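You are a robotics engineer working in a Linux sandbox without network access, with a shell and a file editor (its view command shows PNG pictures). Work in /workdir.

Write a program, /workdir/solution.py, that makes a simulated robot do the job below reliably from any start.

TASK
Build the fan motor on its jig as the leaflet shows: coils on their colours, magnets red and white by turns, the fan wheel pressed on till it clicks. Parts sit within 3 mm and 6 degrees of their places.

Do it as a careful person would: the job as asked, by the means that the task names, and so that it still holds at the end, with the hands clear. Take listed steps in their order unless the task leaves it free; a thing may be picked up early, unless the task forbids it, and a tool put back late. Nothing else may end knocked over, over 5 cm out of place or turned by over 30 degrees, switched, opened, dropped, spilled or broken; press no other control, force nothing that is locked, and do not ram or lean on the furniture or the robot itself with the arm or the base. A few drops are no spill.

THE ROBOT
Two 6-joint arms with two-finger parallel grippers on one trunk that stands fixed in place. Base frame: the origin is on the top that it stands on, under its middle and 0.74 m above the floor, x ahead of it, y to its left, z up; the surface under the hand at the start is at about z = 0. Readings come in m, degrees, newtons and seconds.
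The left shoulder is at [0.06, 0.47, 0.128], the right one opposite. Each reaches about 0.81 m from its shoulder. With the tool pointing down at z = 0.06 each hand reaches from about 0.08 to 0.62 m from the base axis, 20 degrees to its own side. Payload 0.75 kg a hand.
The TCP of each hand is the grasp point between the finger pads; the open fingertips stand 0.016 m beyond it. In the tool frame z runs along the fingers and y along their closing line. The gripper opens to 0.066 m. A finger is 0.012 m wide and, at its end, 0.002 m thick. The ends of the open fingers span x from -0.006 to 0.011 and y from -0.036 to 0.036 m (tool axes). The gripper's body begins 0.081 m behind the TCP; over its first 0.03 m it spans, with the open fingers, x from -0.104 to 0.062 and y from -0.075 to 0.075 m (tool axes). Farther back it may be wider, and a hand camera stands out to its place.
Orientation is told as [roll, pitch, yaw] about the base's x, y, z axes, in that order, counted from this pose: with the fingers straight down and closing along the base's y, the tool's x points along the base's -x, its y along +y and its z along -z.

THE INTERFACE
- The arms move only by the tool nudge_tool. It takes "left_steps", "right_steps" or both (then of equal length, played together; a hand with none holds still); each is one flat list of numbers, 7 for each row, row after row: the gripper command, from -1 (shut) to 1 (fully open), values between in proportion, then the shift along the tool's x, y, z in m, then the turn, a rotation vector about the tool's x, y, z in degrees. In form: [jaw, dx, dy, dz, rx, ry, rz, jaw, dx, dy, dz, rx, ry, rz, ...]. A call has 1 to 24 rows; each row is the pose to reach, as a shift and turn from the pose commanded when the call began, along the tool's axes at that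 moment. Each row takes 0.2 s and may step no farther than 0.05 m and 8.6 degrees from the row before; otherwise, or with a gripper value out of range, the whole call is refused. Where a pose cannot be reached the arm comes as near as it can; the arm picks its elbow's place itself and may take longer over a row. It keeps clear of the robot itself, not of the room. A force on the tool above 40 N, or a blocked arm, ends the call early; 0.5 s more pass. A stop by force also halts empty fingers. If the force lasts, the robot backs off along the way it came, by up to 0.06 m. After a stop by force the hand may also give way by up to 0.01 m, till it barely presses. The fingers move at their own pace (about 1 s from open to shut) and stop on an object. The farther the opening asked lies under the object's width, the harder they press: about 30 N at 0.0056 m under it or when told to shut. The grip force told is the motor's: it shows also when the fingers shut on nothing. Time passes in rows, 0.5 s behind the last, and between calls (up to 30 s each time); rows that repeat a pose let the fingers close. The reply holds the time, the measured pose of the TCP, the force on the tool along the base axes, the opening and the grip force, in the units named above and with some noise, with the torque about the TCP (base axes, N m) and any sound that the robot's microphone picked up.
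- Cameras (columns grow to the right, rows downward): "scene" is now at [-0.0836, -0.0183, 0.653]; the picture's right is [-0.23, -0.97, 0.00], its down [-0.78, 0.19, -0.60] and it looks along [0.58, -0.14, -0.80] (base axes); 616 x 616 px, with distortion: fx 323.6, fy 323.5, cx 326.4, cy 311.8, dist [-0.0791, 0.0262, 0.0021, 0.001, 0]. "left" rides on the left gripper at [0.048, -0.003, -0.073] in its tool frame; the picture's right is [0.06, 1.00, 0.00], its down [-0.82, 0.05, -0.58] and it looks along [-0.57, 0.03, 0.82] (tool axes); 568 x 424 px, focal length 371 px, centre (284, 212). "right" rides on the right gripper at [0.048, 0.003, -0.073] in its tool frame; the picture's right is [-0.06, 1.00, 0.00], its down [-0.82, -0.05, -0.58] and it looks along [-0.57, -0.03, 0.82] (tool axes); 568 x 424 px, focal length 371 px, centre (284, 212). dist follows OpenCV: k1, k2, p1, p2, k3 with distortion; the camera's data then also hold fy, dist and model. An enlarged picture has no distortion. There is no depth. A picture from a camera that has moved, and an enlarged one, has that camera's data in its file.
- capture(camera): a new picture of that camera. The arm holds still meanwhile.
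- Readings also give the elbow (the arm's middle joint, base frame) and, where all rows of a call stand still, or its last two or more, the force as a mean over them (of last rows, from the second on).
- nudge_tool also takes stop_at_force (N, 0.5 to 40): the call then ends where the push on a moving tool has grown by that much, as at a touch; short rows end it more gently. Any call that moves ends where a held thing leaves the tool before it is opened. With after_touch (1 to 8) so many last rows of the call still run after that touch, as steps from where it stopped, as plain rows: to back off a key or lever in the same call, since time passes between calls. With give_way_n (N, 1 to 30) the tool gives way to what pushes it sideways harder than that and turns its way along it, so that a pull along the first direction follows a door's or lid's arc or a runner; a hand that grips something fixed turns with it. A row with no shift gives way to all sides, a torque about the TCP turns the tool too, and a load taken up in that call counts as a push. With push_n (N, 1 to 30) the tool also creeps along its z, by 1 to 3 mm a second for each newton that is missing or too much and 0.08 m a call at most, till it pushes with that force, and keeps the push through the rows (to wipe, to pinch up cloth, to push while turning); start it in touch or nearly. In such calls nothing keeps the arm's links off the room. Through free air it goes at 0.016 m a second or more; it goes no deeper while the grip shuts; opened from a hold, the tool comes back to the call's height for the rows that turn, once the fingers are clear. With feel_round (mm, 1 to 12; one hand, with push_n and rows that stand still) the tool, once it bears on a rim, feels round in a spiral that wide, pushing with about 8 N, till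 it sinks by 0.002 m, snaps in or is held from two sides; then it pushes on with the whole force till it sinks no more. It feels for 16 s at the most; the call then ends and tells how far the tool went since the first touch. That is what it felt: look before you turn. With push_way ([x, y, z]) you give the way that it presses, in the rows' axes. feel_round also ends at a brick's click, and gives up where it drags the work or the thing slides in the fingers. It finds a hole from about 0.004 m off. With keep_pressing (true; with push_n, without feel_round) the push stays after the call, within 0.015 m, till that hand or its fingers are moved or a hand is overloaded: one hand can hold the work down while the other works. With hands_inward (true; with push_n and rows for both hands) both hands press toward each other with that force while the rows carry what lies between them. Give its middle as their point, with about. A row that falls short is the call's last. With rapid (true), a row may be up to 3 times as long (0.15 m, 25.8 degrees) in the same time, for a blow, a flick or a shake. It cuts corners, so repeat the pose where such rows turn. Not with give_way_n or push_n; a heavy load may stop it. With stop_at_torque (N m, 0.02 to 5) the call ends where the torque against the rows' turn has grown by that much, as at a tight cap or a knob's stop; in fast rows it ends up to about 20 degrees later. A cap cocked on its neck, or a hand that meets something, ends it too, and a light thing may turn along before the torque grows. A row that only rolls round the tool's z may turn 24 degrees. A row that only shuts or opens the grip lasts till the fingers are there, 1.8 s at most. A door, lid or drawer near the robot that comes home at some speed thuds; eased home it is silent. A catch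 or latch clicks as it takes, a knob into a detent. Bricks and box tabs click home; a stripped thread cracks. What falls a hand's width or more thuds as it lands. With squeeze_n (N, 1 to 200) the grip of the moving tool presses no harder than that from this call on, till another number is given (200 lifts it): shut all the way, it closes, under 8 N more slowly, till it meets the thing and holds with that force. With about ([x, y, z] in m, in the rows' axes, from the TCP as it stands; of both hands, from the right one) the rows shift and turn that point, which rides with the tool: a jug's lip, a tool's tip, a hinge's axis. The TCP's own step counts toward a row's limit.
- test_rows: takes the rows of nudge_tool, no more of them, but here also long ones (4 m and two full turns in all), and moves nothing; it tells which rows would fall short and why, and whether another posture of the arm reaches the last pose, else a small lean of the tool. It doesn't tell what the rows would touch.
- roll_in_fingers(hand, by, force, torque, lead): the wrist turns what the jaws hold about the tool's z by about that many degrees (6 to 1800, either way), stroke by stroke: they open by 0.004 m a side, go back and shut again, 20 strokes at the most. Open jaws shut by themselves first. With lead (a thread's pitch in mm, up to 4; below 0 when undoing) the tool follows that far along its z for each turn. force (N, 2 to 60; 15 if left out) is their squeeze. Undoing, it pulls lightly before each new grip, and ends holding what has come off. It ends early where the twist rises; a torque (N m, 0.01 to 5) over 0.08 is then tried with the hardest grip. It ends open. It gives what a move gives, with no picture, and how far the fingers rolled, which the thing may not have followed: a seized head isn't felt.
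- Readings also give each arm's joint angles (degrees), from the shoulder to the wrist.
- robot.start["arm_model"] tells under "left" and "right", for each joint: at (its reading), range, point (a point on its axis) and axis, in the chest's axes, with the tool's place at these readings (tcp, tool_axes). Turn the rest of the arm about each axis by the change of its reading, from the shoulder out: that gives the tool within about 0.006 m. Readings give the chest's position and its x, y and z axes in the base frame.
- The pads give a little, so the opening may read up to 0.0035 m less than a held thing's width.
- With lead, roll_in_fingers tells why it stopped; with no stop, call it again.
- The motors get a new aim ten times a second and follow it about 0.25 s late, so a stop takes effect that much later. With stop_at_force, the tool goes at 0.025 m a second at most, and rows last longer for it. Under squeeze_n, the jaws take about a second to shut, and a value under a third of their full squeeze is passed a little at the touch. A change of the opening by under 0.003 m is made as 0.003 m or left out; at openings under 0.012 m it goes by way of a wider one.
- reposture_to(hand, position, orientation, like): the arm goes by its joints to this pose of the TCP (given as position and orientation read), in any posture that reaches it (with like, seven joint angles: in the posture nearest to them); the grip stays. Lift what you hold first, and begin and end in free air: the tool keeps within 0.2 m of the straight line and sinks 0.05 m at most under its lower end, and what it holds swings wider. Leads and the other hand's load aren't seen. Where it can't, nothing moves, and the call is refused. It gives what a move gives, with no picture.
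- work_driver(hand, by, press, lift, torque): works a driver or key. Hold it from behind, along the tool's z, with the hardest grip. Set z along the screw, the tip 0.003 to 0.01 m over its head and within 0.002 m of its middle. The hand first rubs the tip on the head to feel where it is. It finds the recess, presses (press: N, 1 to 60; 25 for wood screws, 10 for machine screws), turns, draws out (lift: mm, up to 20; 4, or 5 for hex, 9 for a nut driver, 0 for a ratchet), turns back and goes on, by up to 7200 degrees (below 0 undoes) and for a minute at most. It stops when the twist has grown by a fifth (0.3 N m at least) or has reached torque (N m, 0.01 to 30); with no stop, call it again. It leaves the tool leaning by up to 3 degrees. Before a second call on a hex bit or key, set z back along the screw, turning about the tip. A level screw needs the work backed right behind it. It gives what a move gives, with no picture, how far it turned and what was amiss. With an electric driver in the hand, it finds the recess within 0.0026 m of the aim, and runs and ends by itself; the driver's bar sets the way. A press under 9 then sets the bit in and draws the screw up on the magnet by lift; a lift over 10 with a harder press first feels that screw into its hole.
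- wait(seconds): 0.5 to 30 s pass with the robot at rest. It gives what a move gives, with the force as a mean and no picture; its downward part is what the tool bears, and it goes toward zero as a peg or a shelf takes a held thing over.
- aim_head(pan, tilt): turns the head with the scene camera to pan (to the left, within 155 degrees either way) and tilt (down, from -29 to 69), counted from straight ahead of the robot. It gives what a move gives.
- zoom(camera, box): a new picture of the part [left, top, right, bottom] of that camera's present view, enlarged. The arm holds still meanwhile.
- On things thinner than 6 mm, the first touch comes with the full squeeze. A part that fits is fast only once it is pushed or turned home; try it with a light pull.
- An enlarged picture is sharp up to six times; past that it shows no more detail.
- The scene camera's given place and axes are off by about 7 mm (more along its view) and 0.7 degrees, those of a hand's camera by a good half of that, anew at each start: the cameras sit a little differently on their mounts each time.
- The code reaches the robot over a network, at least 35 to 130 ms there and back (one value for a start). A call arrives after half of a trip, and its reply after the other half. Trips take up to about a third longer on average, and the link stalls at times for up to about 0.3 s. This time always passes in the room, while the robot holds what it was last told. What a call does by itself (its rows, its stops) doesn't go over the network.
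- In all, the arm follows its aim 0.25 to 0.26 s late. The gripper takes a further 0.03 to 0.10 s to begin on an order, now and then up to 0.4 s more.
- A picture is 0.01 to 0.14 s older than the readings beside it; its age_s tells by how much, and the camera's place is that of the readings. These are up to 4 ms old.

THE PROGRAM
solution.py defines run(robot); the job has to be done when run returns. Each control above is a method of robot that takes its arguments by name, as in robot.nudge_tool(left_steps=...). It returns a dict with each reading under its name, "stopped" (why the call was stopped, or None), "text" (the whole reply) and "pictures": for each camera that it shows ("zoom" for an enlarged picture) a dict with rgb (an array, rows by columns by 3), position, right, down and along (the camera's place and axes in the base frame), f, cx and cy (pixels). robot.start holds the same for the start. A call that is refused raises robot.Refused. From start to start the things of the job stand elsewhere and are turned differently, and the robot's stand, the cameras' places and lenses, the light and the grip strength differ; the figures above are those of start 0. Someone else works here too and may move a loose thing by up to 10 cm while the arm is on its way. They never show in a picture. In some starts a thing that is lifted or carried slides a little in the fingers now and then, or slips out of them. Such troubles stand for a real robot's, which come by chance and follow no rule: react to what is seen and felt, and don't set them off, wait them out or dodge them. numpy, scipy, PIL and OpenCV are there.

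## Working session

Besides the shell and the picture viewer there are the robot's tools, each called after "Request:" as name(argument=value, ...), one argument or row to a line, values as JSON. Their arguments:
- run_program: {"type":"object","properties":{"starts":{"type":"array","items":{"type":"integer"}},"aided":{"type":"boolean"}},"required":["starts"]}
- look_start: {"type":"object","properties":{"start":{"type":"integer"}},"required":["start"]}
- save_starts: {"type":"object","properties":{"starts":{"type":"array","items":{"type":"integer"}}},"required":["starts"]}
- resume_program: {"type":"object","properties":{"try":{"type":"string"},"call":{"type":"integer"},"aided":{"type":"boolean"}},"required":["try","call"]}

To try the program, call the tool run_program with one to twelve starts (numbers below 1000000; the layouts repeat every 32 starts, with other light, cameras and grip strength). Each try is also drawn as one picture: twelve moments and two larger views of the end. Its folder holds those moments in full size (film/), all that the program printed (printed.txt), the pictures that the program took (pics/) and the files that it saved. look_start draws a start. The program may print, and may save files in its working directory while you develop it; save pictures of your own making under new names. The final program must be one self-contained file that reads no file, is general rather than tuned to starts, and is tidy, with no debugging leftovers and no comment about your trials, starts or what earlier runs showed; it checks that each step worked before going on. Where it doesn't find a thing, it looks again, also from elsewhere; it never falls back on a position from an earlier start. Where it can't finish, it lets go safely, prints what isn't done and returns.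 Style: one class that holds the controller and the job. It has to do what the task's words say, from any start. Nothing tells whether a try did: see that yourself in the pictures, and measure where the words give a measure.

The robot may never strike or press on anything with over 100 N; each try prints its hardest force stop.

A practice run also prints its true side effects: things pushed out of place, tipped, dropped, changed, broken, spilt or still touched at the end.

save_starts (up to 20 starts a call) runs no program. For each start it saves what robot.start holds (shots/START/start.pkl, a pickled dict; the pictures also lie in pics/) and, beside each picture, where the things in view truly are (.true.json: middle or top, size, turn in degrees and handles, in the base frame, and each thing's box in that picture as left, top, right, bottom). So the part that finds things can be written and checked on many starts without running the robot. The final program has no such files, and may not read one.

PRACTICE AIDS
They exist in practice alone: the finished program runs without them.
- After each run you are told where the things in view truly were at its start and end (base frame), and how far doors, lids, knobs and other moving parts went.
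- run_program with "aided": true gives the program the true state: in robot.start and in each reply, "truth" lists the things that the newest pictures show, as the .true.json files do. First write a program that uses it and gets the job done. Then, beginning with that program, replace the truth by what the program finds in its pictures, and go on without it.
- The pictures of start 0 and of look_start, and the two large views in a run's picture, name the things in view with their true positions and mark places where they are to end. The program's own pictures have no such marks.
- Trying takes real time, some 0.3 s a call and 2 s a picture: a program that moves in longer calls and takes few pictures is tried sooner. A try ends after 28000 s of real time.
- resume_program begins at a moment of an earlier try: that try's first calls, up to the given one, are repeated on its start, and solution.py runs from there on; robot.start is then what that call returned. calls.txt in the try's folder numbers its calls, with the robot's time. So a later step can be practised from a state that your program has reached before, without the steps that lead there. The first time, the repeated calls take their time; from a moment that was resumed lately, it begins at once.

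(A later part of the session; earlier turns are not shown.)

```bash
cd /workdir && cat src/a_geometry.py src/b_vision.py
```

```text
"""Builds the fan motor on its jig, step by step as the leaflet shows.

Every part is found by fitting a model of its edges to the camera pictures. The same fits
calibrate each arm as it works, and a friction model lets the soft joints settle on a pose.
Lengths are in metres, angles in degrees, poses are 4 x 4 matrices in the base frame.
"""
import re
from itertools import islice
from types import SimpleNamespace as NS

import cv2
import numpy as np
from numpy.linalg import inv, norm
from scipy.linalg import block_diag
from scipy.spatial.transform import Rotation

# ---------------------------------------------------------------- geometry

UP = np.array([0.0, 0.0, 1.0])
FINGERS_DOWN = np.diag([-1.0, 1.0, -1.0])


def rot_x(angle):
    c, s = np.cos(np.radians(angle)), np.sin(np.radians(angle))
    return np.array([[1, 0, 0], [0, c, -s], [0, s, c]])


def rot_y(angle):
    c, s = np.cos(np.radians(angle)), np.sin(np.radians(angle))
    return np.array([[c, 0, s], [0, 1, 0], [-s, 0, c]])


def rot_z(angle):
    c, s = np.cos(np.radians(angle)), np.sin(np.radians(angle))
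    return np.array([[c, -s, 0], [s, c, 0], [0, 0, 1]])


def pose(place=(0, 0, 0), axes=np.eye(3)):
    T = np.eye(4)
    T[:3, :3], T[:3, 3] = axes, place
    return T


def upright(x, y, z=0.0, yaw=0.0):
    return pose((x, y, z), rot_z(yaw))


def shifted(T, by):
    return pose(T[:3, 3] + by, T[:3, :3])


def apply(T, points):
    return np.asarray(points, float) @ T[:3, :3].T + T[:3, 3]


def difference(A, B):
    """Shift and rotation vector (radians) that take pose B to pose A."""
    return np.r_[A[:3, 3] - B[:3, 3], Rotation.from_matrix(A[:3, :3] @ B[:3, :3].T).as_rotvec()]


def changed(T, step):
    """The inverse of difference()."""
    return pose(T[:3, 3] + step[:3], Rotation.from_rotvec(step[3:]).as_matrix() @ T[:3, :3])


def direction(angle):
    return rot_z(angle)[:, 0]


def bearing_of(vector):
    return np.degrees(np.arctan2(vector[1], vector[0]))


def yaw_of(T):
    return bearing_of(T[:3, 0])


def tilt_of(T):
    return np.degrees(np.arccos(np.clip(T[2, 2], -1, 1)))


def tipped(toward, angle):
    """Axes tipped over by an angle toward a heading."""
    return rot_z(toward) @ rot_y(angle) @ rot_z(-toward)


def wrapped(angle, period=360.0):
    return (angle + period / 2) % period - period / 2


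def whole_turns(angle, period):
    """The multiple of a period that is nearest to an angle."""
    return angle - wrapped(angle, period) if period else 0


def without(things, *unwanted):
    return [thing for thing in things if all(thing is not other for other in unwanted)]


def apart(A, B):
    """Level distance between two poses."""
    return norm(A[:2, 3] - B[:2, 3])


def tool_axes(heading, lean):
    """Fingers down, the camera looking along the heading, the fingertips leaning that way."""
    return rot_z(heading) @ rot_y(-lean) @ FINGERS_DOWN


# ---------------------------------------------------------------- the arms

SHOULDER = {"left": np.array([0.06, 0.47, 0.128]), "right": np.array([0.06, -0.47, 0.128])}
UPPER_ARM, ELBOW_OFFSET, FOREARM, HAND = 0.30585, 11.227, 0.3, 0.19974
MAX_GAP = 0.066
TIP = np.array([0.0042, 0.0, 0.016])      # between the fingertips, in the tool frame
SAG = np.array([0, -1.5, -2.7, -2.0, -2.0, 0])      # degrees of command per unit of load()
FRICTION = np.array([0.27, 0.72, 0.45, 0.05, 0.05, 0.25])       # degrees of command that it takes up
DEAD_ZONE = np.array([0.04, 0.08, 0.1, 0.05, 0.05, 0.1])
COMPLIANCE = np.array([0.5, 0.153, 0.275, 0.2, 0.2, 0])     # degrees for each N m
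PICK_ROOM, RELEASE_ROOM = 0.012, 0.005      # by how much the fingers stand wider than the part
PRESS_FORCES = (6, 12, 18, 24, 30, 35, 64)      # newtons; the robot's force stop ends the last at about 42
# An arm's calibration: joint offsets, flex of two joints, base shift, tool shift and turn.
CALIBRATION_SIGMA = np.r_[1.2, 0.8, 1.0, 3.0, 2.5, 2.5, 1.0, 1.5,
                          0.012, 0.012, 0.003, [0.0008] * 3, [0.25] * 3]


def forward(side, q):
    """Tool pose at the joint angles: waist, shoulder, elbow, roll, pitch, twist."""
    waist = rot_z(q[0])
    forearm = waist @ rot_y(q[1] + q[2] - 90)
    axes = forearm @ rot_x(q[3]) @ rot_y(q[4]) @ rot_x(q[5]) @ rot_y(90)
    elbow = SHOULDER[side] + UPPER_ARM * waist @ rot_y(q[1] + ELBOW_OFFSET)[:, 2]
    return pose(elbow + FOREARM * forearm[:, 0] + HAND * axes[:, 2], axes)


def inverse(side, T):
    """Joint angles for a tool pose; beyond its reach the arm is stretched toward it."""
    wrist = T[:3, 3] - HAND * T[:3, 2] - SHOULDER[side]
    cos = (wrist @ wrist - UPPER_ARM ** 2 - FOREARM ** 2) / (2 * UPPER_ARM * FOREARM)
    bend = np.arccos(np.clip(cos, -1, 1))
    slant = np.arctan2(norm(wrist[:2]), wrist[2]) - np.arctan2(
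        FOREARM * np.sin(bend), UPPER_ARM + FOREARM * np.cos(bend))
    q = [bearing_of(wrist), np.degrees(slant) - ELBOW_OFFSET, np.degrees(bend) + ELBOW_OFFSET]
    M = (rot_z(q[0]) @ rot_y(q[1] + q[2] - 90)).T @ T[:3, :3] @ rot_y(-90)
    return np.r_[q, np.degrees([np.arctan2(M[1, 0], -M[2, 0]), np.arccos(np.clip(M[0, 0], -1, 1)),
                                np.arctan2(M[0, 1], M[0, 2])])]


def load(q):
    """Gravity's torque on each joint, in kg m."""
    forearm = rot_y(q[1] + q[2] - 90)
    rolled = forearm @ rot_x(q[3])
    hand = np.cross(0.07 * (rolled @ rot_y(q[4]))[:, 0], -UP)
    elbow = 1.05 * FOREARM * forearm[0, 0] + hand[1]
    shoulder = elbow + 1.9 * UPPER_ARM * np.sin(np.radians(q[1] + ELBOW_OFFSET))
    return np.array([0, shoulder, elbow, hand @ forearm[:, 0], hand @ rolled[:, 1], 0])


def joint_errors(calibration, q):
    return calibration[:6] + np.r_[0, calibration[6:8], 0, 0, 0] * load(q)


def tool_error(calibration):
    return changed(np.eye(4), np.r_[calibration[11:14], np.radians(calibration[14:])])


def true_pose(side, calibration, q):
    """Where the tool really is when the joints read q."""
    T = forward(side, q + joint_errors(calibration, q)) @ tool_error(calibration)
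    return shifted(T, calibration[8:11])


def joints_for(side, calibration, T):
    """The inverse of true_pose()."""
    q = inverse(side, shifted(T, -calibration[8:11]) @ inv(tool_error(calibration)))
    return q - joint_errors(calibration, q - calibration[:6])


def command_for(side, q, extra=0):
    """The pose to command so that the joints come to rest at q."""
    return forward(side, q + SAG * load(q) + extra)


def give(side, q, force):
    """The turn of each joint's command that makes the fingertips press with this force."""
    tip = apply(forward(side, q), TIP)
    levers = [(apply(forward(side, q + 0.01 * joint), TIP) - tip) / np.radians(0.01) for joint in np.eye(6)]
    return COMPLIANCE * (np.array(levers) @ force)


# ---------------------------------------------------------------- seeing

# How the colour changes on crossing an edge inward; "any" takes every change.
CUES = {"red": (1, -.5, -.5), "yellow": (.5, .5, -1), "blue": (-.5, -.5, 1),
        "green": (-.5, 1, -.5), "orange": (1, 0, -1), "white": (.33, .33, .33),
        "dark": (-.33, -.33, -.33), "red on green": (.7, -.7, 0),
        "yellow on green": (.7, 0, -.7), "blue on green": (0, -.7, .7), "any": (0, 0, 0)}
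HUES = {"red": 0, "orange": 18, "yellow": 46, "green": 140, "blue": 220}
# An edge point: its place, its tangent, the way inward, its cue, its weight, and whether it
# shows only on the side near the camera (1), only on the far side (-1) or all round (0).
PLACE, TANGENT, INWARD, CUE, WEIGHT, SIDE = slice(0, 3), slice(3, 6), slice(6, 9), slice(9, 12), 12, 13
FAINT = 2.0     # an edge of this many grey levels a pixel counts half
SIZE_DOUBT = 0.00015    # how far an outline may seem to lie from where it is


def circle(radius, z, cue, count, at=(0, 0), side=0, weight=1.0):
    out = np.array([direction(360 * (k + 0.5) / count) for k in range(count)])
    return np.c_[radius * out + (at[0], at[1], z), np.cross(UP, out), -out,
                 np.tile(CUES[cue] + (weight, side), (count, 1))]


def line(start, end, inward, cue, count, side=0, weight=1.0):
    span = np.subtract(end, start)
    return np.c_[start + np.linspace(0.08, 0.92, count)[:, None] * span,
                 np.tile(np.r_[span / norm(span), inward, CUES[cue], weight, side], (count, 1))]


def rectangle(half_x, half_y, z, cue, count, side=0):
    corners = np.array([(1, -1, 1), (1, 1, 1), (-1, 1, 1), (-1, -1, 1)]) * (half_x, half_y, z)
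    return np.vstack([line(corners[k], corners[(k + 1) % 4], -direction(90 * k), cue, count, side)
                      for k in range(4)])


def camera_pose(picture):
    u, _, vt = np.linalg.svd(np.transpose([picture["right"], picture["down"], picture["along"]]))
    return pose(picture["position"], u @ vt)


def view_of(picture):
    image = cv2.GaussianBlur(np.asarray(picture["rgb"], np.float32), (0, 0), 0.7)
    clear = np.zeros(image.shape[:2], np.uint8)
    clear[3:-3, 3:-3] = 1
    return NS(T=camera_pose(picture), image=image, clear=clear, f=picture["f"],
              centre=np.array([picture["cx"], picture["cy"]]) - 0.5)


def project(view, points):
    seen = apply(inv(view.T), points)
    return view.centre + view.f * seen[..., :2] / np.maximum(seen[..., 2:], 1e-3)


def sample(image, pixels, blend=cv2.INTER_LINEAR):
    return cv2.remap(image, np.asarray(pixels, np.float32), None, blend)


def in_picture(view, points):
    return sample(view.clear, project(view, points)[None], cv2.INTER_NEAREST)[0] > 0


def hidden(points, eye, solids):
    """Which points lie behind one of the upright cylinders (x, y, radius, bottom, top)."""
    result, ray = np.zeros(len(points), bool), eye - points + 1e-9
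    for x, y, radius, bottom, top in solids:
        ends = np.sort((np.array([bottom, top]) - points[:, 2:]) / ray[:, 2:]).clip(0, 1)
        start = points[:, :2] - (x, y)
        nearest = (-(start * ray[:, :2]).sum(1) / (ray[:, :2] ** 2).sum(1)).clip(*ends.T)
        result |= (np.diff(ends)[:, 0] > 1e-4) & (
            norm(start + nearest[:, None] * ray[:, :2], axis=1) < radius)
    return result


def exposed(view, model, T, others=()):
    """The edges that face the camera and that neither the thing itself nor others hide."""
    edges, eye = model.edges, view.T[:3, 3]
    ray = apply(inv(T), eye) - edges[:, PLACE]
    near = -(ray * edges[:, INWARD]).sum(1) / norm(ray, axis=1)
    keep = (edges[:, SIDE] == 0) | (edges[:, SIDE] * near > 0.03)
    for thing in [NS(T=T, model=model), *others]:
        local = inv(thing.T)
        keep &= ~hidden(apply(local @ T, edges[:, PLACE]), apply(local, eye), thing.model.solids)
    return edges[keep]


def find_edges(view, edges, T, reach):
    """Looks across each edge, within reach pixels: the pixel found, the normal, the strength."""
    pixels = project(view, apply(T, edges[:, PLACE]))
    along, inward = (project(view, apply(T, edges[:, PLACE] + 1e-4 * edges[:, way])) - pixels
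                     for way in (TANGENT, INWARD))
    along /= norm(along, axis=1, keepdims=True) + 1e-12
    normal = along[:, ::-1] * (-1, 1)
    normal *= np.where((inward * normal).sum(1) < 0, -1, 1)[:, None]
    steps = np.arange(-reach - 1.5, reach + 1.6, 0.5)
    across = pixels[:, None] + steps[:, None] * normal[:, None]
    profile = sum(sample(view.image, across + k * along[:, None]) for k in (-1.5, 0, 1.5)) / 3
    slope, steps = (profile[:, 4:] - profile[:, :-4]) / 2, steps[3:-3]
    slope = np.where(edges[:, CUE].any(1)[:, None], (slope * edges[:, None, CUE]).sum(2),
                     norm(slope, axis=2) / 3 ** 0.5)
    before, here, after = slope[:, :-2], slope[:, 1:-1], slope[:, 2:]
    peaks = ((here >= before) & (here > after)) * here.clip(0)
    best = np.arange(len(edges)), (peaks * np.exp(-0.8 * (steps / reach) ** 2)).argmax(1)
    bend = np.minimum(before - 2 * here + after, -1e-6)
    offset = (steps + (0.25 * (before - after) / bend).clip(-0.5, 0.5))[best]
    return pixels + offset[:, None] * normal, normal, peaks[best] ** 2 / (peaks[best] ** 2 + FAINT ** 2)


def spread(level, height, tilt, turn):
    """Covariance of a pose from its standard deviations."""
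    return np.diag(np.r_[level, level, height, np.radians([tilt, tilt, turn])] ** 2)


def fit(view, model, start, expected, covariance, others=(), reaches=(8, 5, 3, 2)):
    """The pose that lays the model's edges on the picture's, and the share of them that match.

    The size is fitted too, because glare and blur let a small part seem larger or smaller.
    """
    T, size = start, 0.0
    prior = block_diag(inv(covariance), (model.radius / SIZE_DOUBT) ** 2)
    for reach in reaches:
        edges = exposed(view, model, T, others)
        edges = edges[in_picture(view, apply(T, edges[:, PLACE]))] if len(edges) else edges
        if len(edges) < 12:
            return NS(T=expected, covariance=covariance, score=0.0, count=0.0)
        swell = edges[:, PLACE] * (1, 1, 0)
        found, normal, strength = find_edges(view, edges, T @ np.diag([1 + size, 1 + size, 1, 1]), reach)
        strength *= edges[:, WEIGHT]
        for tolerance in np.maximum(0.5, reach / np.array([2, 4, 8, 16])):
            points = apply(T, edges[:, PLACE] + size * swell)
            seen = apply(inv(view.T), points)
            miss = ((found - project(view, points)) * normal).sum(1)
            slope = np.c_[normal, -(normal * seen[:, :2]).sum(1) / seen[:, 2]]
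            slope = (slope * view.f / seen[:, 2:]) @ view.T[:3, :3].T
            slope = np.c_[slope, np.cross(points - T[:3, 3], slope), (slope * (swell @ T[:3, :3].T)).sum(1)]
            weight = strength / (1 + (miss / tolerance) ** 2) / max(1, reach / 3)
            information = prior + slope.T @ (slope * weight[:, None])
            pull = slope.T @ (weight * miss) - prior @ np.r_[difference(T, expected), size]
            step = np.linalg.solve(information, pull)
            T, size = changed(T, step[:6]), size + step[6]
    count = strength[abs(miss) < 1].sum()
    return NS(T=T, covariance=inv(information)[:6, :6], score=count / edges[:, WEIGHT].sum(), count=count)


def search(view, model, T, span, cell, turns=(0,), others=(), count=1):
    """The best poses of a model within a level span round T, seen as from straight above."""
    z = apply(T, (0, 0, model.level))[2]
    half, margin = round(span / cell), round((model.radius + 0.03) / cell)
    steps = cell * np.arange(-half - margin, half + margin + 1)
    pixels = project(view, np.dstack(np.broadcast_arrays(T[0, 3] + steps, T[1, 3] + steps[:, None], z)))
    flat = cv2.GaussianBlur(sample(view.image, pixels), (0, 0), 1.0)
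    slope = (cv2.Sobel(flat, -1, 1, 0) + 1j * cv2.Sobel(flat, -1, 0, 1)) / (8 * FAINT)
    slope *= cv2.erode(sample(view.clear, pixels, cv2.INTER_NEAREST), np.ones((5, 5)))[..., None]
    fields = {}
    for cue in map(tuple, np.unique(model.edges[:, CUE], axis=0)):
        field = slope @ np.float32(cue) if any(cue) else (slope ** 2).mean(2)
        fields[cue] = field / (abs(field) + 1)
    size, eye = 2 * half + 1, view.T[:3, 3]
    scores = np.zeros((len(turns), size, size), np.float32)
    for score, turn in zip(scores, turns):
        turned = T @ upright(0, 0, yaw=turn)
        edges = exposed(view, model, turned, others)
        ray = apply(turned, edges[:, PLACE]) - eye
        spots = (eye + ray * (z - eye[2]) / ray[:, 2:] - T[:3, 3])[:, :2] / cell + margin
        for (i, j), edge in zip(np.round(spots).astype(int).clip(0, 2 * margin), edges):
            way = complex(*(turned[:2, :3] @ edge[INWARD]) * (1, -1)) ** (1 if edge[CUE].any() else 2)
            score += (fields[tuple(edge[CUE])][j:j + size, i:i + size] * way).real * float(edge[WEIGHT])
        score /= max(edges[:, WEIGHT].sum(), 1)
    best, found = scores.max(0), []
    for _ in range(count):
        j, i = np.unravel_index(best.argmax(), best.shape)
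        turned = T @ upright(0, 0, yaw=turns[scores[:, j, i].argmax()])
        found.append(NS(T=shifted(turned, cell * np.array([i - half, j - half, 0])), score=best[j, i]))
        cv2.circle(best, (int(i), int(j)), round(min(1.5 * model.radius, 0.3 * span) / cell), -1, -1)
    return found


def has_colour(view, model, T):
    """Whether the picture shows the model's colour where it should."""
    points = apply(T, model.patch)
    points = points[in_picture(view, points)]
    if not len(points):
        return False
    rgb = np.median(sample(view.image, project(view, points)[None])[0], axis=0)
    hue, saturation, _ = cv2.cvtColor(np.float32([[rgb / 255]]), cv2.COLOR_RGB2HSV)[0, 0]
    if model.colour == "grey":
        return saturation < 0.35
    return saturation > 0.25 and model.colour == min(HUES, key=lambda name: abs(wrapped(HUES[name] - hue)))


def grain(view, model, T):
    """The cell size for a search."""
    return max(2 * norm(view.T[:3, 3] - T[:3, 3]) / view.f, model.radius / 50)


def all_turns(model):
    return np.arange(0, model.period or 1, 8 if model.period == 360 else 4)


def lock(view, model, expected, covariance, span, others=(), turns=(0,)):
    """The best fit near an expected pose, tried from several heights and tilts."""
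    cell = grain(view, model, expected)
    draws = np.random.default_rng(0).multivariate_normal(np.zeros(6), covariance, 8)
    draws[0], draws[:, :2] = 0, 0
    best = NS(T=expected, score=0.0, count=0.0, rank=-1.0)
    for draw in draws:
        for hit in search(view, model, changed(expected, draw), span, cell, turns, others, 3 if model.small else 1):
            result = fit(view, model, hit.T, expected, covariance, others,
                         (6, 4, 3, 2) if model.small else (14, 10, 7, 5, 3, 2))
            result.rank = result.score - 3 * apart(result.T, expected)
            if model.small and span > 0.01 and not has_colour(view, model, result.T):
                continue
            best = max(best, result, key=lambda candidate: candidate.rank)
        if best.score > 0.75:
            break
    return best


def recognise(view, kinds, middle, span):
    """The things of these kinds that stand on the bench within a level span round the middle."""
    found = []
    for kind in set(kinds):
        model = MODELS[kind]
        turns = (-4, 0, 4) if kind == "jig" else all_turns(model)
        for hit in search(view, model, upright(*middle), span, 0.001 if model.small else 0.0025, turns,
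                          count=8 if model.small else 1):
            if hit.score > 0.25:
                result = fit(view, model, hit.T, hit.T, spread(0.005, 0.004, 1, 5), reaches=(6, 4, 3, 2))
                if result.score > 0.55 and has_colour(view, model, result.T):
                    found.append(NS(kind=kind, model=model, step=None, merit=result.score + hit.score,
                                    T=upright(*hit.T[:2, 3], 0, yaw_of(result.T))))
    return found


def track_down(views, model, place, others):
    """The pose near a place, at any height and tilt, that suits all the views best; or None."""
    tilt = 25 if model.small else 12
    starts = [pose((*place[:2], height), axes) for height in (0.004, 0.02, 0.036)
              for axes in [np.eye(3)] + [tipped(toward, tilt) for toward in range(0, 360, 72)]]
    best, most = None, 0.55
    for view in views:
        for start in starts:
            for hit in search(view, model, start, 0.08, grain(view, model, start), all_turns(model), others,
                              5 if model.small else 1):
                found, scores = NS(T=hit.T, covariance=spread(0.008, 0.008, tilt / 2, 5)), []
                for witness in [view] + [other for other in views if other is not view]:
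                    found = fit(witness, model, found.T, found.T, found.covariance + spread(0.0015, 0.001, 1, 1),
                                others, (10, 7, 5, 3, 2))
                    scores += [found.score] * bool(found.count)
                    if not scores or scores[0] < 0.5:
                        break
                middle = apply(found.T, model.height / 2 * UP)
                if (len(scores) >= min(2, len(views)) and np.mean(scores) > most and middle[2] > 0
                        and has_colour(view, model, found.T)
                        and all(norm(middle - apply(other.T, other.model.height / 2 * UP)) > 0.014
                                for other in others if other.model.small and model.small)):
                    best, most = found.T, np.mean(scores)
    return best


def astray(part):
    """Whether a part is anywhere but flat on the bench."""
    return part.T[2, 3] > 0.004 or tilt_of(part.T) > 5


def distinct(found, known):
    """The best of the found things that overlap neither each other nor a known thing."""
    kept = []
    for thing in sorted(found, key=lambda thing: (thing.model.small, -thing.merit)):
        if all(apart(thing.T, other.T) > 0.75 * (thing.model.radius + min(other.model.radius, 0.092))
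               for other in known + kept):
            kept.append(thing)
    return kept
```

```bash
cd /workdir && cat src/c_parts.py src/d_motion.py
```

```text
# ---------------------------------------------------------------- the parts

PEGS = [0.038 * direction(180 + 40 * k) for k in range(9)]
PEG_COLOURS = ["red", "yellow", "blue"] * 3
POCKETS = [0.038 * direction(30 + 60 * k) for k in range(6)]
POCKET_COLOURS = ["red", "white"] * 3
PINS = [(-0.047, -0.047), (-0.047, 0.047)]
JIG_TOP, BOARD_TOP, BOSS_TOP = 0.012, 0.005, 0.023


def part_model(edges, solids, radius, level, colour, patch, grip=(0, 0), period=0):
    """A part standing on z = 0.

    level: the height of its plainest edges; patch: (radius, height) of a ring in its colour;
    grip: (width, height) for the fingertips; period: the turn after which it looks the same.
    """
    edges = np.vstack(edges)
    return NS(edges=edges, solids=solids, radius=radius, height=edges[:, 2].max(), level=level,
              colour=colour, patch=circle(*patch, "any", 24)[:, PLACE], width=grip[0], grip=grip[1],
              period=period, small=radius < 0.02)


def coil(colour):
    return part_model(
        [circle(0.0103, 0.01555, colour, 48, side=-1), circle(0.0104, 0.01435, colour, 48, side=1, weight=0.5),
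         circle(0.00497, 0.01535, "dark", 24), circle(0.0106, 0.0003, colour, 48, side=1)],
        [(0, 0, 0.0098, 0.001, 0.014)], 0.0104, 0.0155, colour, (0.0078, 0.0155), (0.0208, 0.007))


def magnet(colour):
    return part_model(
        [circle(0.0098, 0.0141, colour, 32, side=-1), circle(0.0098, 0.0141, "any", 48, side=-1),
         circle(0.0097, 0.0139, "any", 48, side=1, weight=0.4),
         circle(0.01, 0.0012, colour.replace("white", "any"), 48, side=1)],
        [(0, 0, 0.0093, 0.002, 0.013)], 0.01, 0.014, colour.replace("white", "grey"),
        (0.0082, 0.014), (0.02, 0.0075))


def bearing():
    return part_model(
        [circle(0.0096, 0.012, "dark", 48), circle(0.00574, 0.012, "white", 32),
         circle(0.0046, 0.012, "dark", 24), circle(0.0108, 0.0118, "any", 48, weight=0.5),
         circle(0.0107, 0.0007, "any", 48, side=1, weight=0.5)],
        [(0, 0, 0.0102, 0.0013, 0.011)], 0.011, 0.012, "grey", (0.0078, 0.012), (0.022, 0.006))


def board():
    edges = [rectangle(0.056, 0.056, BOARD_TOP, "green", 24, -1), rectangle(0.056, 0.056, 0, "green", 24, 1),
             circle(0.0079, 0.0218, "any", 24, weight=0.5), circle(0.003, 0.0345, "any", 12, weight=0.5)]
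    edges += [circle(0.00355, BOARD_TOP, "dark", 16, hole) for hole in PINS]
    for peg, colour in zip(PEGS, PEG_COLOURS):
        edges += [circle(0.0075, 0.0051, colour + " on green", 24, peg),
                  circle(0.0033, 0.0204, "any", 12, peg, weight=0.5)]
    solids = [(x, y, 0.0048, BOARD_TOP, 0.0194) for x, y, _ in PEGS]
    solids += [(0, 0, 0.0078, BOARD_TOP, 0.0208), (0, 0, 0.0042, BOARD_TOP, 0.0335),
               (0.045, 0.045, 0.011, BOARD_TOP, 0.013), (0, 0, 0.055, 0.0005, 0.0045)]
    return part_model(edges, solids, 0.076, BOARD_TOP, "green", (0.02, BOARD_TOP), (0.0158, 0.010), 360)


def rotor():
    edges = [circle(0.052, 0.007, "white", 72, side=-1), circle(0.052, 0.007, "any", 72, side=1, weight=0.5),
             circle(0.0137, 0.0274, "any", 32), circle(0.015, 0.0258, "any", 32, side=1, weight=0.5)]
    edges += [circle(0.01054, 0.007, "dark", 24, pocket) for pocket in POCKETS]
    return part_model(edges, [(0, 0, 0.0148, 0.007, 0.0252), (0, 0, 0.0515, 0, 0.0065)],
                      0.052, 0.007, "grey", (0.022, 0.007), (0.03, 0.015), 60)


def fan():
    edges = [circle(0.0522, 0.0021, "orange", 72, side=-1), circle(0.0522, 0.001, "orange", 72, side=1),
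             circle(0.0165, 0.025, "any", 48)]
    for angle in range(-5, 355, 40):
        root, tip = 0.0356 * direction(angle - 15) + 0.0145 * UP, 0.05 * direction(angle) + 0.0145 * UP
        across = np.cross(UP, tip - root) / norm(tip - root)
        edges += [line(root - 0.0008 * way, tip - 0.0008 * way, way, "any", 4, weight=0.5)
                  for way in (across, -across)]
    return part_model(edges, [(0, 0, 0.0183, 0.002, 0.023), (0, 0, 0.0515, 0.0013, 0.0018)],
                      0.052, 0.002, "orange", (0.012, 0.025), (0.037, 0.013), 40)


def jig():
    foot = rectangle(0.068, 0.085, 0, "dark", 50, 1)
    unlettered = (foot[:, 0] > -0.067) | (abs(foot[:, 1]) > 0.04)
    edges = [rectangle(0.068, 0.085, 0.0104, "dark", 50, -1), foot[unlettered]]
    for screw in ((x, y) for x in (-0.059, 0.059) for y in (-0.076, 0.076)):
        edges += [circle(0.0039, 0.0128, "white", 16, screw), circle(0.00175, 0.0128, "dark", 8, screw)]
    edges += [circle(0.0016, 0.0225, "any", 8, pin) for pin in PINS]
    solids = [(x, y, 0.003, JIG_TOP, 0.02) for x, y in PINS] + [(0, 0, 0.066, 0.001, 0.01)]
    solids += [(x, y, 0.028, 0.001, 0.01) for x in (-0.039, 0.039) for y in (-0.056, 0.056)]
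    return part_model(edges, solids, 0.109, JIG_TOP, "grey", (0.03, JIG_TOP), period=360)


MODELS = {"jig": jig(), "stator board": board(), "rotor disc": rotor(), "fan wheel": fan(),
          "red coil": coil("red"), "yellow coil": coil("yellow"), "blue coil": coil("blue"),
          "red magnet": magnet("red"), "white magnet": magnet("white"), "bearing": bearing()}

# The leaflet's steps: the part, what it goes on, its seat there, how deep it slides in, and
# how high above the seat it may come to a stop without having met the rim.
STEPS = [NS(kind="stator board", base="jig", seat=upright(0, 0, JIG_TOP), depth=0.0115, snag=0.003)]
STEPS += [NS(kind=f"{colour} coil", base="stator board", seat=pose(peg + BOARD_TOP * UP), depth=0.0154, snag=0.009)
          for colour in ("red", "yellow", "blue") for peg, ring in zip(PEGS, PEG_COLOURS) if ring == colour]
STEPS += [NS(kind=kind, base="stator board", seat=upright(0, 0, BOSS_TOP), depth=depth, snag=0.006)
          for kind, depth in (("bearing", 0.0115), ("rotor disc", 0.012))]
STEPS += [NS(kind=f"{colour} magnet", base="rotor disc", seat=pose(pocket + 0.003 * UP), depth=0.004, snag=0.0023)
          for colour in ("red", "white") for pocket, wanted in zip(POCKETS, POCKET_COLOURS) if wanted == colour]
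STEPS += [NS(kind="fan wheel", base="rotor disc", seat=upright(0, 0, 0.019), depth=0.0085, snag=0.004)]
# Where a part is tried, one after the other, as long as it meets the rim of its place.
TRIES = [radius * direction(angle) for radius, angles in
         ((0, (0, 0)), (0.0014, (0, 180, 90, 270)), (0.0026, (45, 225, 135, 315))) for angle in angles]


# ---------------------------------------------------------------- the hand

# Cuts through a finger, in the tool frame: z, least and greatest x, inner and outer face.
FINGER = np.array([(0.0170, -0.0002, 0.0095, 0.0000, 0.0019), (-0.0120, -0.0108, 0.0155, 0.0029, 0.0142),
                   (-0.0300, -0.0174, 0.0192, 0.0047, 0.0218), (-0.0600, -0.0290, 0.0255, 0.0078, 0.0345)])
BODY = np.array([(x, sign * y, z) for x, y in ((-0.104, 0), (-0.104, 0.03), (-0.04, 0.075), (0.03, 0.075),
                                               (0.062, 0.03), (0.062, 0))
                 for sign in (-1, 1) for z in (-0.081, -0.14)])
# The robot's own parts, as upright cylinders: x, y, radius, top.
ROBOT = np.array([(0, 0, 0.06, 0.02), (0, 0, 0.035, 1.0)] + [
    (x, y, radius, top) for x, y, _ in SHOULDER.values()
    for radius, top in ((0.105, 0.012), (0.08, 0.3))])


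def finger_points(gap, sign, heights):
    """Points round one finger at these places along the tool's z."""
    points = []
    for z in heights:
        least, greatest, inner, outer = (np.interp(-z, -FINGER[:, 0], FINGER[:, k]) for k in range(1, 5))
        points += [(x, sign * (gap / 2 + y), z) for x in np.linspace(least, greatest, 4) for y in (inner, outer)]
    return np.array(points)


def hand_points(gap):
    heights = (0.017, 0.013, 0.009, 0.004, -0.002, -0.012, -0.03, -0.06)
    return np.vstack([BODY, finger_points(gap, -1, heights), finger_points(gap, 1, heights)])


def fingers(gap):
    """The fingers' outline as the hand camera sees it."""
    edges = []
    for sign in (-1, 1):
        near, far, back, outer, flank = np.array(
            [(0.00946, 0.00004, 0.01728), (-0.00017, -0.00017, 0.01679), (-0.0174, 0.00471, -0.03),
             (0.00946, 0.00189, 0.01728), (0.01549, 0.01419, -0.012)]) * (1, sign, 1) + (0, sign * gap / 2, 0)
        edges += [line(near, far, (0, sign, 0), "dark", 12), line(far, back, (0, sign, 0), "dark", 20),
                  line(outer, flank, (-1, 0, 0), "dark", 20)]
    return NS(edges=np.vstack(edges), solids=[], radius=0.05, level=0.017, colour=None, small=False)


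def clearance(points, cylinders):
    """The least distance from the points to upright cylinders (x, y, radius, top)."""
    beside = norm(points[:, None, :2] - cylinders[:, :2], axis=2) - cylinders[:, 2]
    return np.maximum(beside, points[:, 2:] - cylinders[:, 3]).min()


def touch_pose(place, heading, lean):
    """The tool pose that has the fingertips at a place."""
    axes = tool_axes(heading, lean)
    return pose(place - axes @ TIP, axes)


def grip_pose(model, T, heading, lean):
    """The tool pose that has the fingertips at the part's grip."""
    return T @ touch_pose(model.grip * UP, heading - yaw_of(T), lean)


class FanMotorBuilder:
    """The controller of both arms and the job that they do."""

    def __init__(self, robot):
        self.robot = robot
        self.arms = [NS(side=side, calibration=np.zeros(17), covariance=np.diag(CALIBRATION_SIGMA ** 2),
                        bias=np.zeros(6), opening=MAX_GAP, held=None, parked=False, calibrated=False)
                     for side in SHOULDER]
        self.loose = []     # the parts that are neither in a hand nor in their seats
        self.built = []     # the jig, and the parts that were seen in their seats
        self.failed_grips = []
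        self.clicked = False
        self.take_readings(robot.start)
        for arm in self.arms:
            arm.command = forward(arm.side, arm.q)
            arm.given_mount = inv(arm.command) @ camera_pose(robot.start["pictures"][arm.side])
            arm.mount = arm.given_mount

    # ------------------------------------------------------------ moving

    def take_readings(self, reply):
        for arm in self.arms:
            turn = Rotation.from_euler("xyz", reply[f"{arm.side}_orientation"], degrees=True)
            arm.q = inverse(arm.side, pose(reply[f"{arm.side}_position"], turn.as_matrix() @ FINGERS_DOWN))
            arm.gap = reply[f"{arm.side}_finger_gap"]
            arm.joints = reply[f"{arm.side}_joint angles"]
        self.clicked |= bool(re.search("heard:.*(snap|click)", reply.get("text", "")))
        return reply

    @staticmethod
    def tool(arm):
        return true_pose(arm.side, arm.calibration, arm.q)

    def other(self, arm):
        return self.arms[arm is self.arms[0]]

    def nearer_arm(self, place):
        return self.arms[int(place[1] < 0)]

    @staticmethod
    def lost_hold(arm):
        return arm.held and arm.gap < arm.held.model.width - 0.007

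    def reposture(self, arm, command):
        """Goes to a pose given outright, after which the commanded pose is known again."""
        angles = Rotation.from_matrix(command[:3, :3] @ FINGERS_DOWN).as_euler("xyz", degrees=True)
        self.take_readings(self.robot.reposture_to(hand=arm.side, position=command[:3, 3].tolist(),
                                                   orientation=angles.tolist(), like=list(arm.joints)))
        arm.command = command

    def draw_back(self, arm):
        """Lifts the hand clear after trouble, when the commanded pose may not be what was sent."""
        q = joints_for(arm.side, arm.calibration, shifted(self.tool(arm), 0.03 * UP))
        try:
            self.reposture(arm, command_for(arm.side, q, FRICTION * np.sign(q - arm.q)))
        except self.robot.Refused:
            self.reposture(arm, self.rest_pose(arm))

    @staticmethod
    def rows(arm, commands):
        steps = [difference(inv(arm.command) @ command, np.eye(4)) for command in commands]
        rows = [np.r_[2 * arm.opening / MAX_GAP - 1, step[:3], np.degrees(step[3:])] for step in steps]
        return {f"{arm.side}_steps": np.ravel(rows).tolist()}

    def in_reach(self, arm, path):
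        """Asks the robot whether it would go through these true poses."""
        joints = [joints_for(arm.side, arm.calibration, T) for T in path]
        commands = [self.rest_pose(arm)] + [command_for(arm.side, q, arm.bias) for q in joints]
        answer = self.robot.test_rows(**self.rows(arm, commands))["text"]
        if "other arm" in answer:
            self.park(self.other(arm))
            answer = self.robot.test_rows(**self.rows(arm, commands))["text"]
        return "fall short" not in answer

    def send(self, arm, commands, **options):
        """Plays commanded poses as rows, split up where they step too far."""
        poses, last = [], arm.command
        for command in commands:
            step = difference(command, last)
            count = int(max(norm(step[:3]) / 0.048, np.degrees(norm(step[3:])) / 8.3)) + 1
            poses += [changed(last, step * (k + 1) / count) for k in range(count)]
            last = command
        for first in range(0, len(poses), 24):
            chunk = poses[first:first + 24]
            reply = self.take_readings(self.robot.nudge_tool(**self.rows(arm, chunk), **options))
            arm.command, arm.parked = chunk[-1], False
            if reply["stopped"]:
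                arm.command = forward(arm.side, arm.q)
                raise RuntimeError(f"the {arm.side} arm was stopped: {reply['stopped']}")
            if "out of reach" in reply["text"]:
                self.reposture(arm, command_for(arm.side, arm.q))
        if self.lost_hold(arm):
            raise RuntimeError(f"the {arm.held.kind} slipped out of the {arm.side} hand")
        return reply

    def follow(self, arm, path, free=True):
        """Leads the tool through true poses, commanding ahead by each joint's sag and friction."""
        commands, last, start = [], arm.q, arm.q
        for T in path:
            q = joints_for(arm.side, arm.calibration, T)
            way = np.clip((q - last) / DEAD_ZONE, -1, 1)
            aim = q + SAG * load(q) + arm.bias + FRICTION * way
            commands.append(forward(arm.side, aim))
            last = q
        self.send(arm, commands)
        if free:
            lag = aim - arm.q - SAG * load(arm.q) - arm.bias
            slid = (abs(way) == 1) & ((arm.q - start) * way > DEAD_ZONE)
            surprise = np.where(slid, lag - FRICTION * way, lag - lag.clip(-FRICTION, FRICTION))
            arm.bias += 0.2 * surprise.clip(-0.6, 0.6)

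    def move(self, arm, goal, pace=0.025, free=True):
        """A straight move, by at most pace metres a row."""
        start = self.tool(arm)
        step = difference(goal, start)
        count = int(max(norm(step[:3]) / pace, np.degrees(norm(step[3:])) / 6)) + 1
        self.follow(arm, [changed(start, step * (k + 1) / count) for k in range(count)], free)

    def miss(self, arm, goal):
        """How far the fingertips are from where the goal has them."""
        return apply(self.tool(arm), TIP) - apply(goal, TIP)

    def settle(self, arm, goal, level, height, pace=0.015):
        """Moves to the goal and corrects till the level and the height are within tolerance."""
        for attempt in range(10):
            miss, ease = self.miss(arm, goal), 1 + 0.08 * attempt
            if norm(miss[:2]) < level * ease and abs(miss[2]) < height * ease:
                return
            self.move(arm, goal, pace)
        if norm(self.miss(arm, goal)) > 0.006:
            raise RuntimeError(f"the {arm.side} hand does not get to its place")

    def safe_height(self, arm):
        """The height at which the fingertips, and what they hold, pass over everything."""
        tops = [thing.T[2, 3] + thing.model.height for thing in self.built + self.loose]
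        return max(tops + [0.035]) + 0.02 + (arm.held.model.grip if arm.held else 0)

    def rise(self, arm, height):
        T = self.tool(arm)
        short = height - apply(T, TIP)[2]
        if short > 0.004:
            self.move(arm, shifted(T, short * UP), 0.015)

    def travel(self, arm, goal):
        """Rises, leads the wrist straight across but not close by the shoulder, and comes down."""
        self.park(self.other(arm))
        safe, shoulder = self.safe_height(arm), SHOULDER[arm.side][:2]
        if apart(self.tool(arm), goal) < 0.03 and norm(difference(goal, self.tool(arm))[3:]) < 0.2:
            return self.move(arm, goal)
        self.rise(arm, safe)
        ends = []
        for T in (self.tool(arm), goal):
            wrist, heading = (T[:3, 3] - HAND * T[:3, 2])[:2] - shoulder, bearing_of(np.cross(T[:3, 1], UP))
            lean = Rotation.from_matrix(rot_z(-heading) @ T[:3, :3] @ FINGERS_DOWN).as_rotvec()
            ends.append(np.r_[wrist, max(apply(T, TIP)[2], safe), wrapped(heading - bearing_of(wrist)), lean])
        nearest = min(norm(ends[0][:2]), norm(ends[1][:2]), 0.3)
        change = ends[1] - ends[0]
        turn = abs(change[3] + wrapped(bearing_of(ends[1]) - bearing_of(ends[0])))
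        count = int(max(norm(change[:3]) / 0.03, turn / 6, np.degrees(norm(change[4:])) / 5)) + 1
        path = []
        for k in range(count):
            state = ends[0] + change * (k + 1) / count
            wrist = state[:2] * max(1, nearest / norm(state[:2]))
            axes = rot_z(bearing_of(wrist) + state[3]) @ Rotation.from_rotvec(state[4:]).as_matrix() @ FINGERS_DOWN
            path.append(pose(np.r_[shoulder + wrist + HAND * axes[:2, 2], state[2] - (axes @ TIP)[2]], axes))
        self.follow(arm, path)
        if self.miss(arm, goal)[2] > 0.004:
            self.move(arm, goal)

    @staticmethod
    def rest_pose(arm):
        return pose((0.33, SHOULDER[arm.side][1], 0.24), tool_axes(0, 0))

    def park(self, arm):
        if not arm.parked:
            self.rise(arm, 0.12)
            self.reposture(arm, self.rest_pose(arm))
            arm.parked = True

    def open_to(self, arm, opening):
        """Sets the fingers while the arm keeps its command; 0 grips."""
        arm.opening = float(min(opening, MAX_GAP))
        self.send(arm, [arm.command])
```

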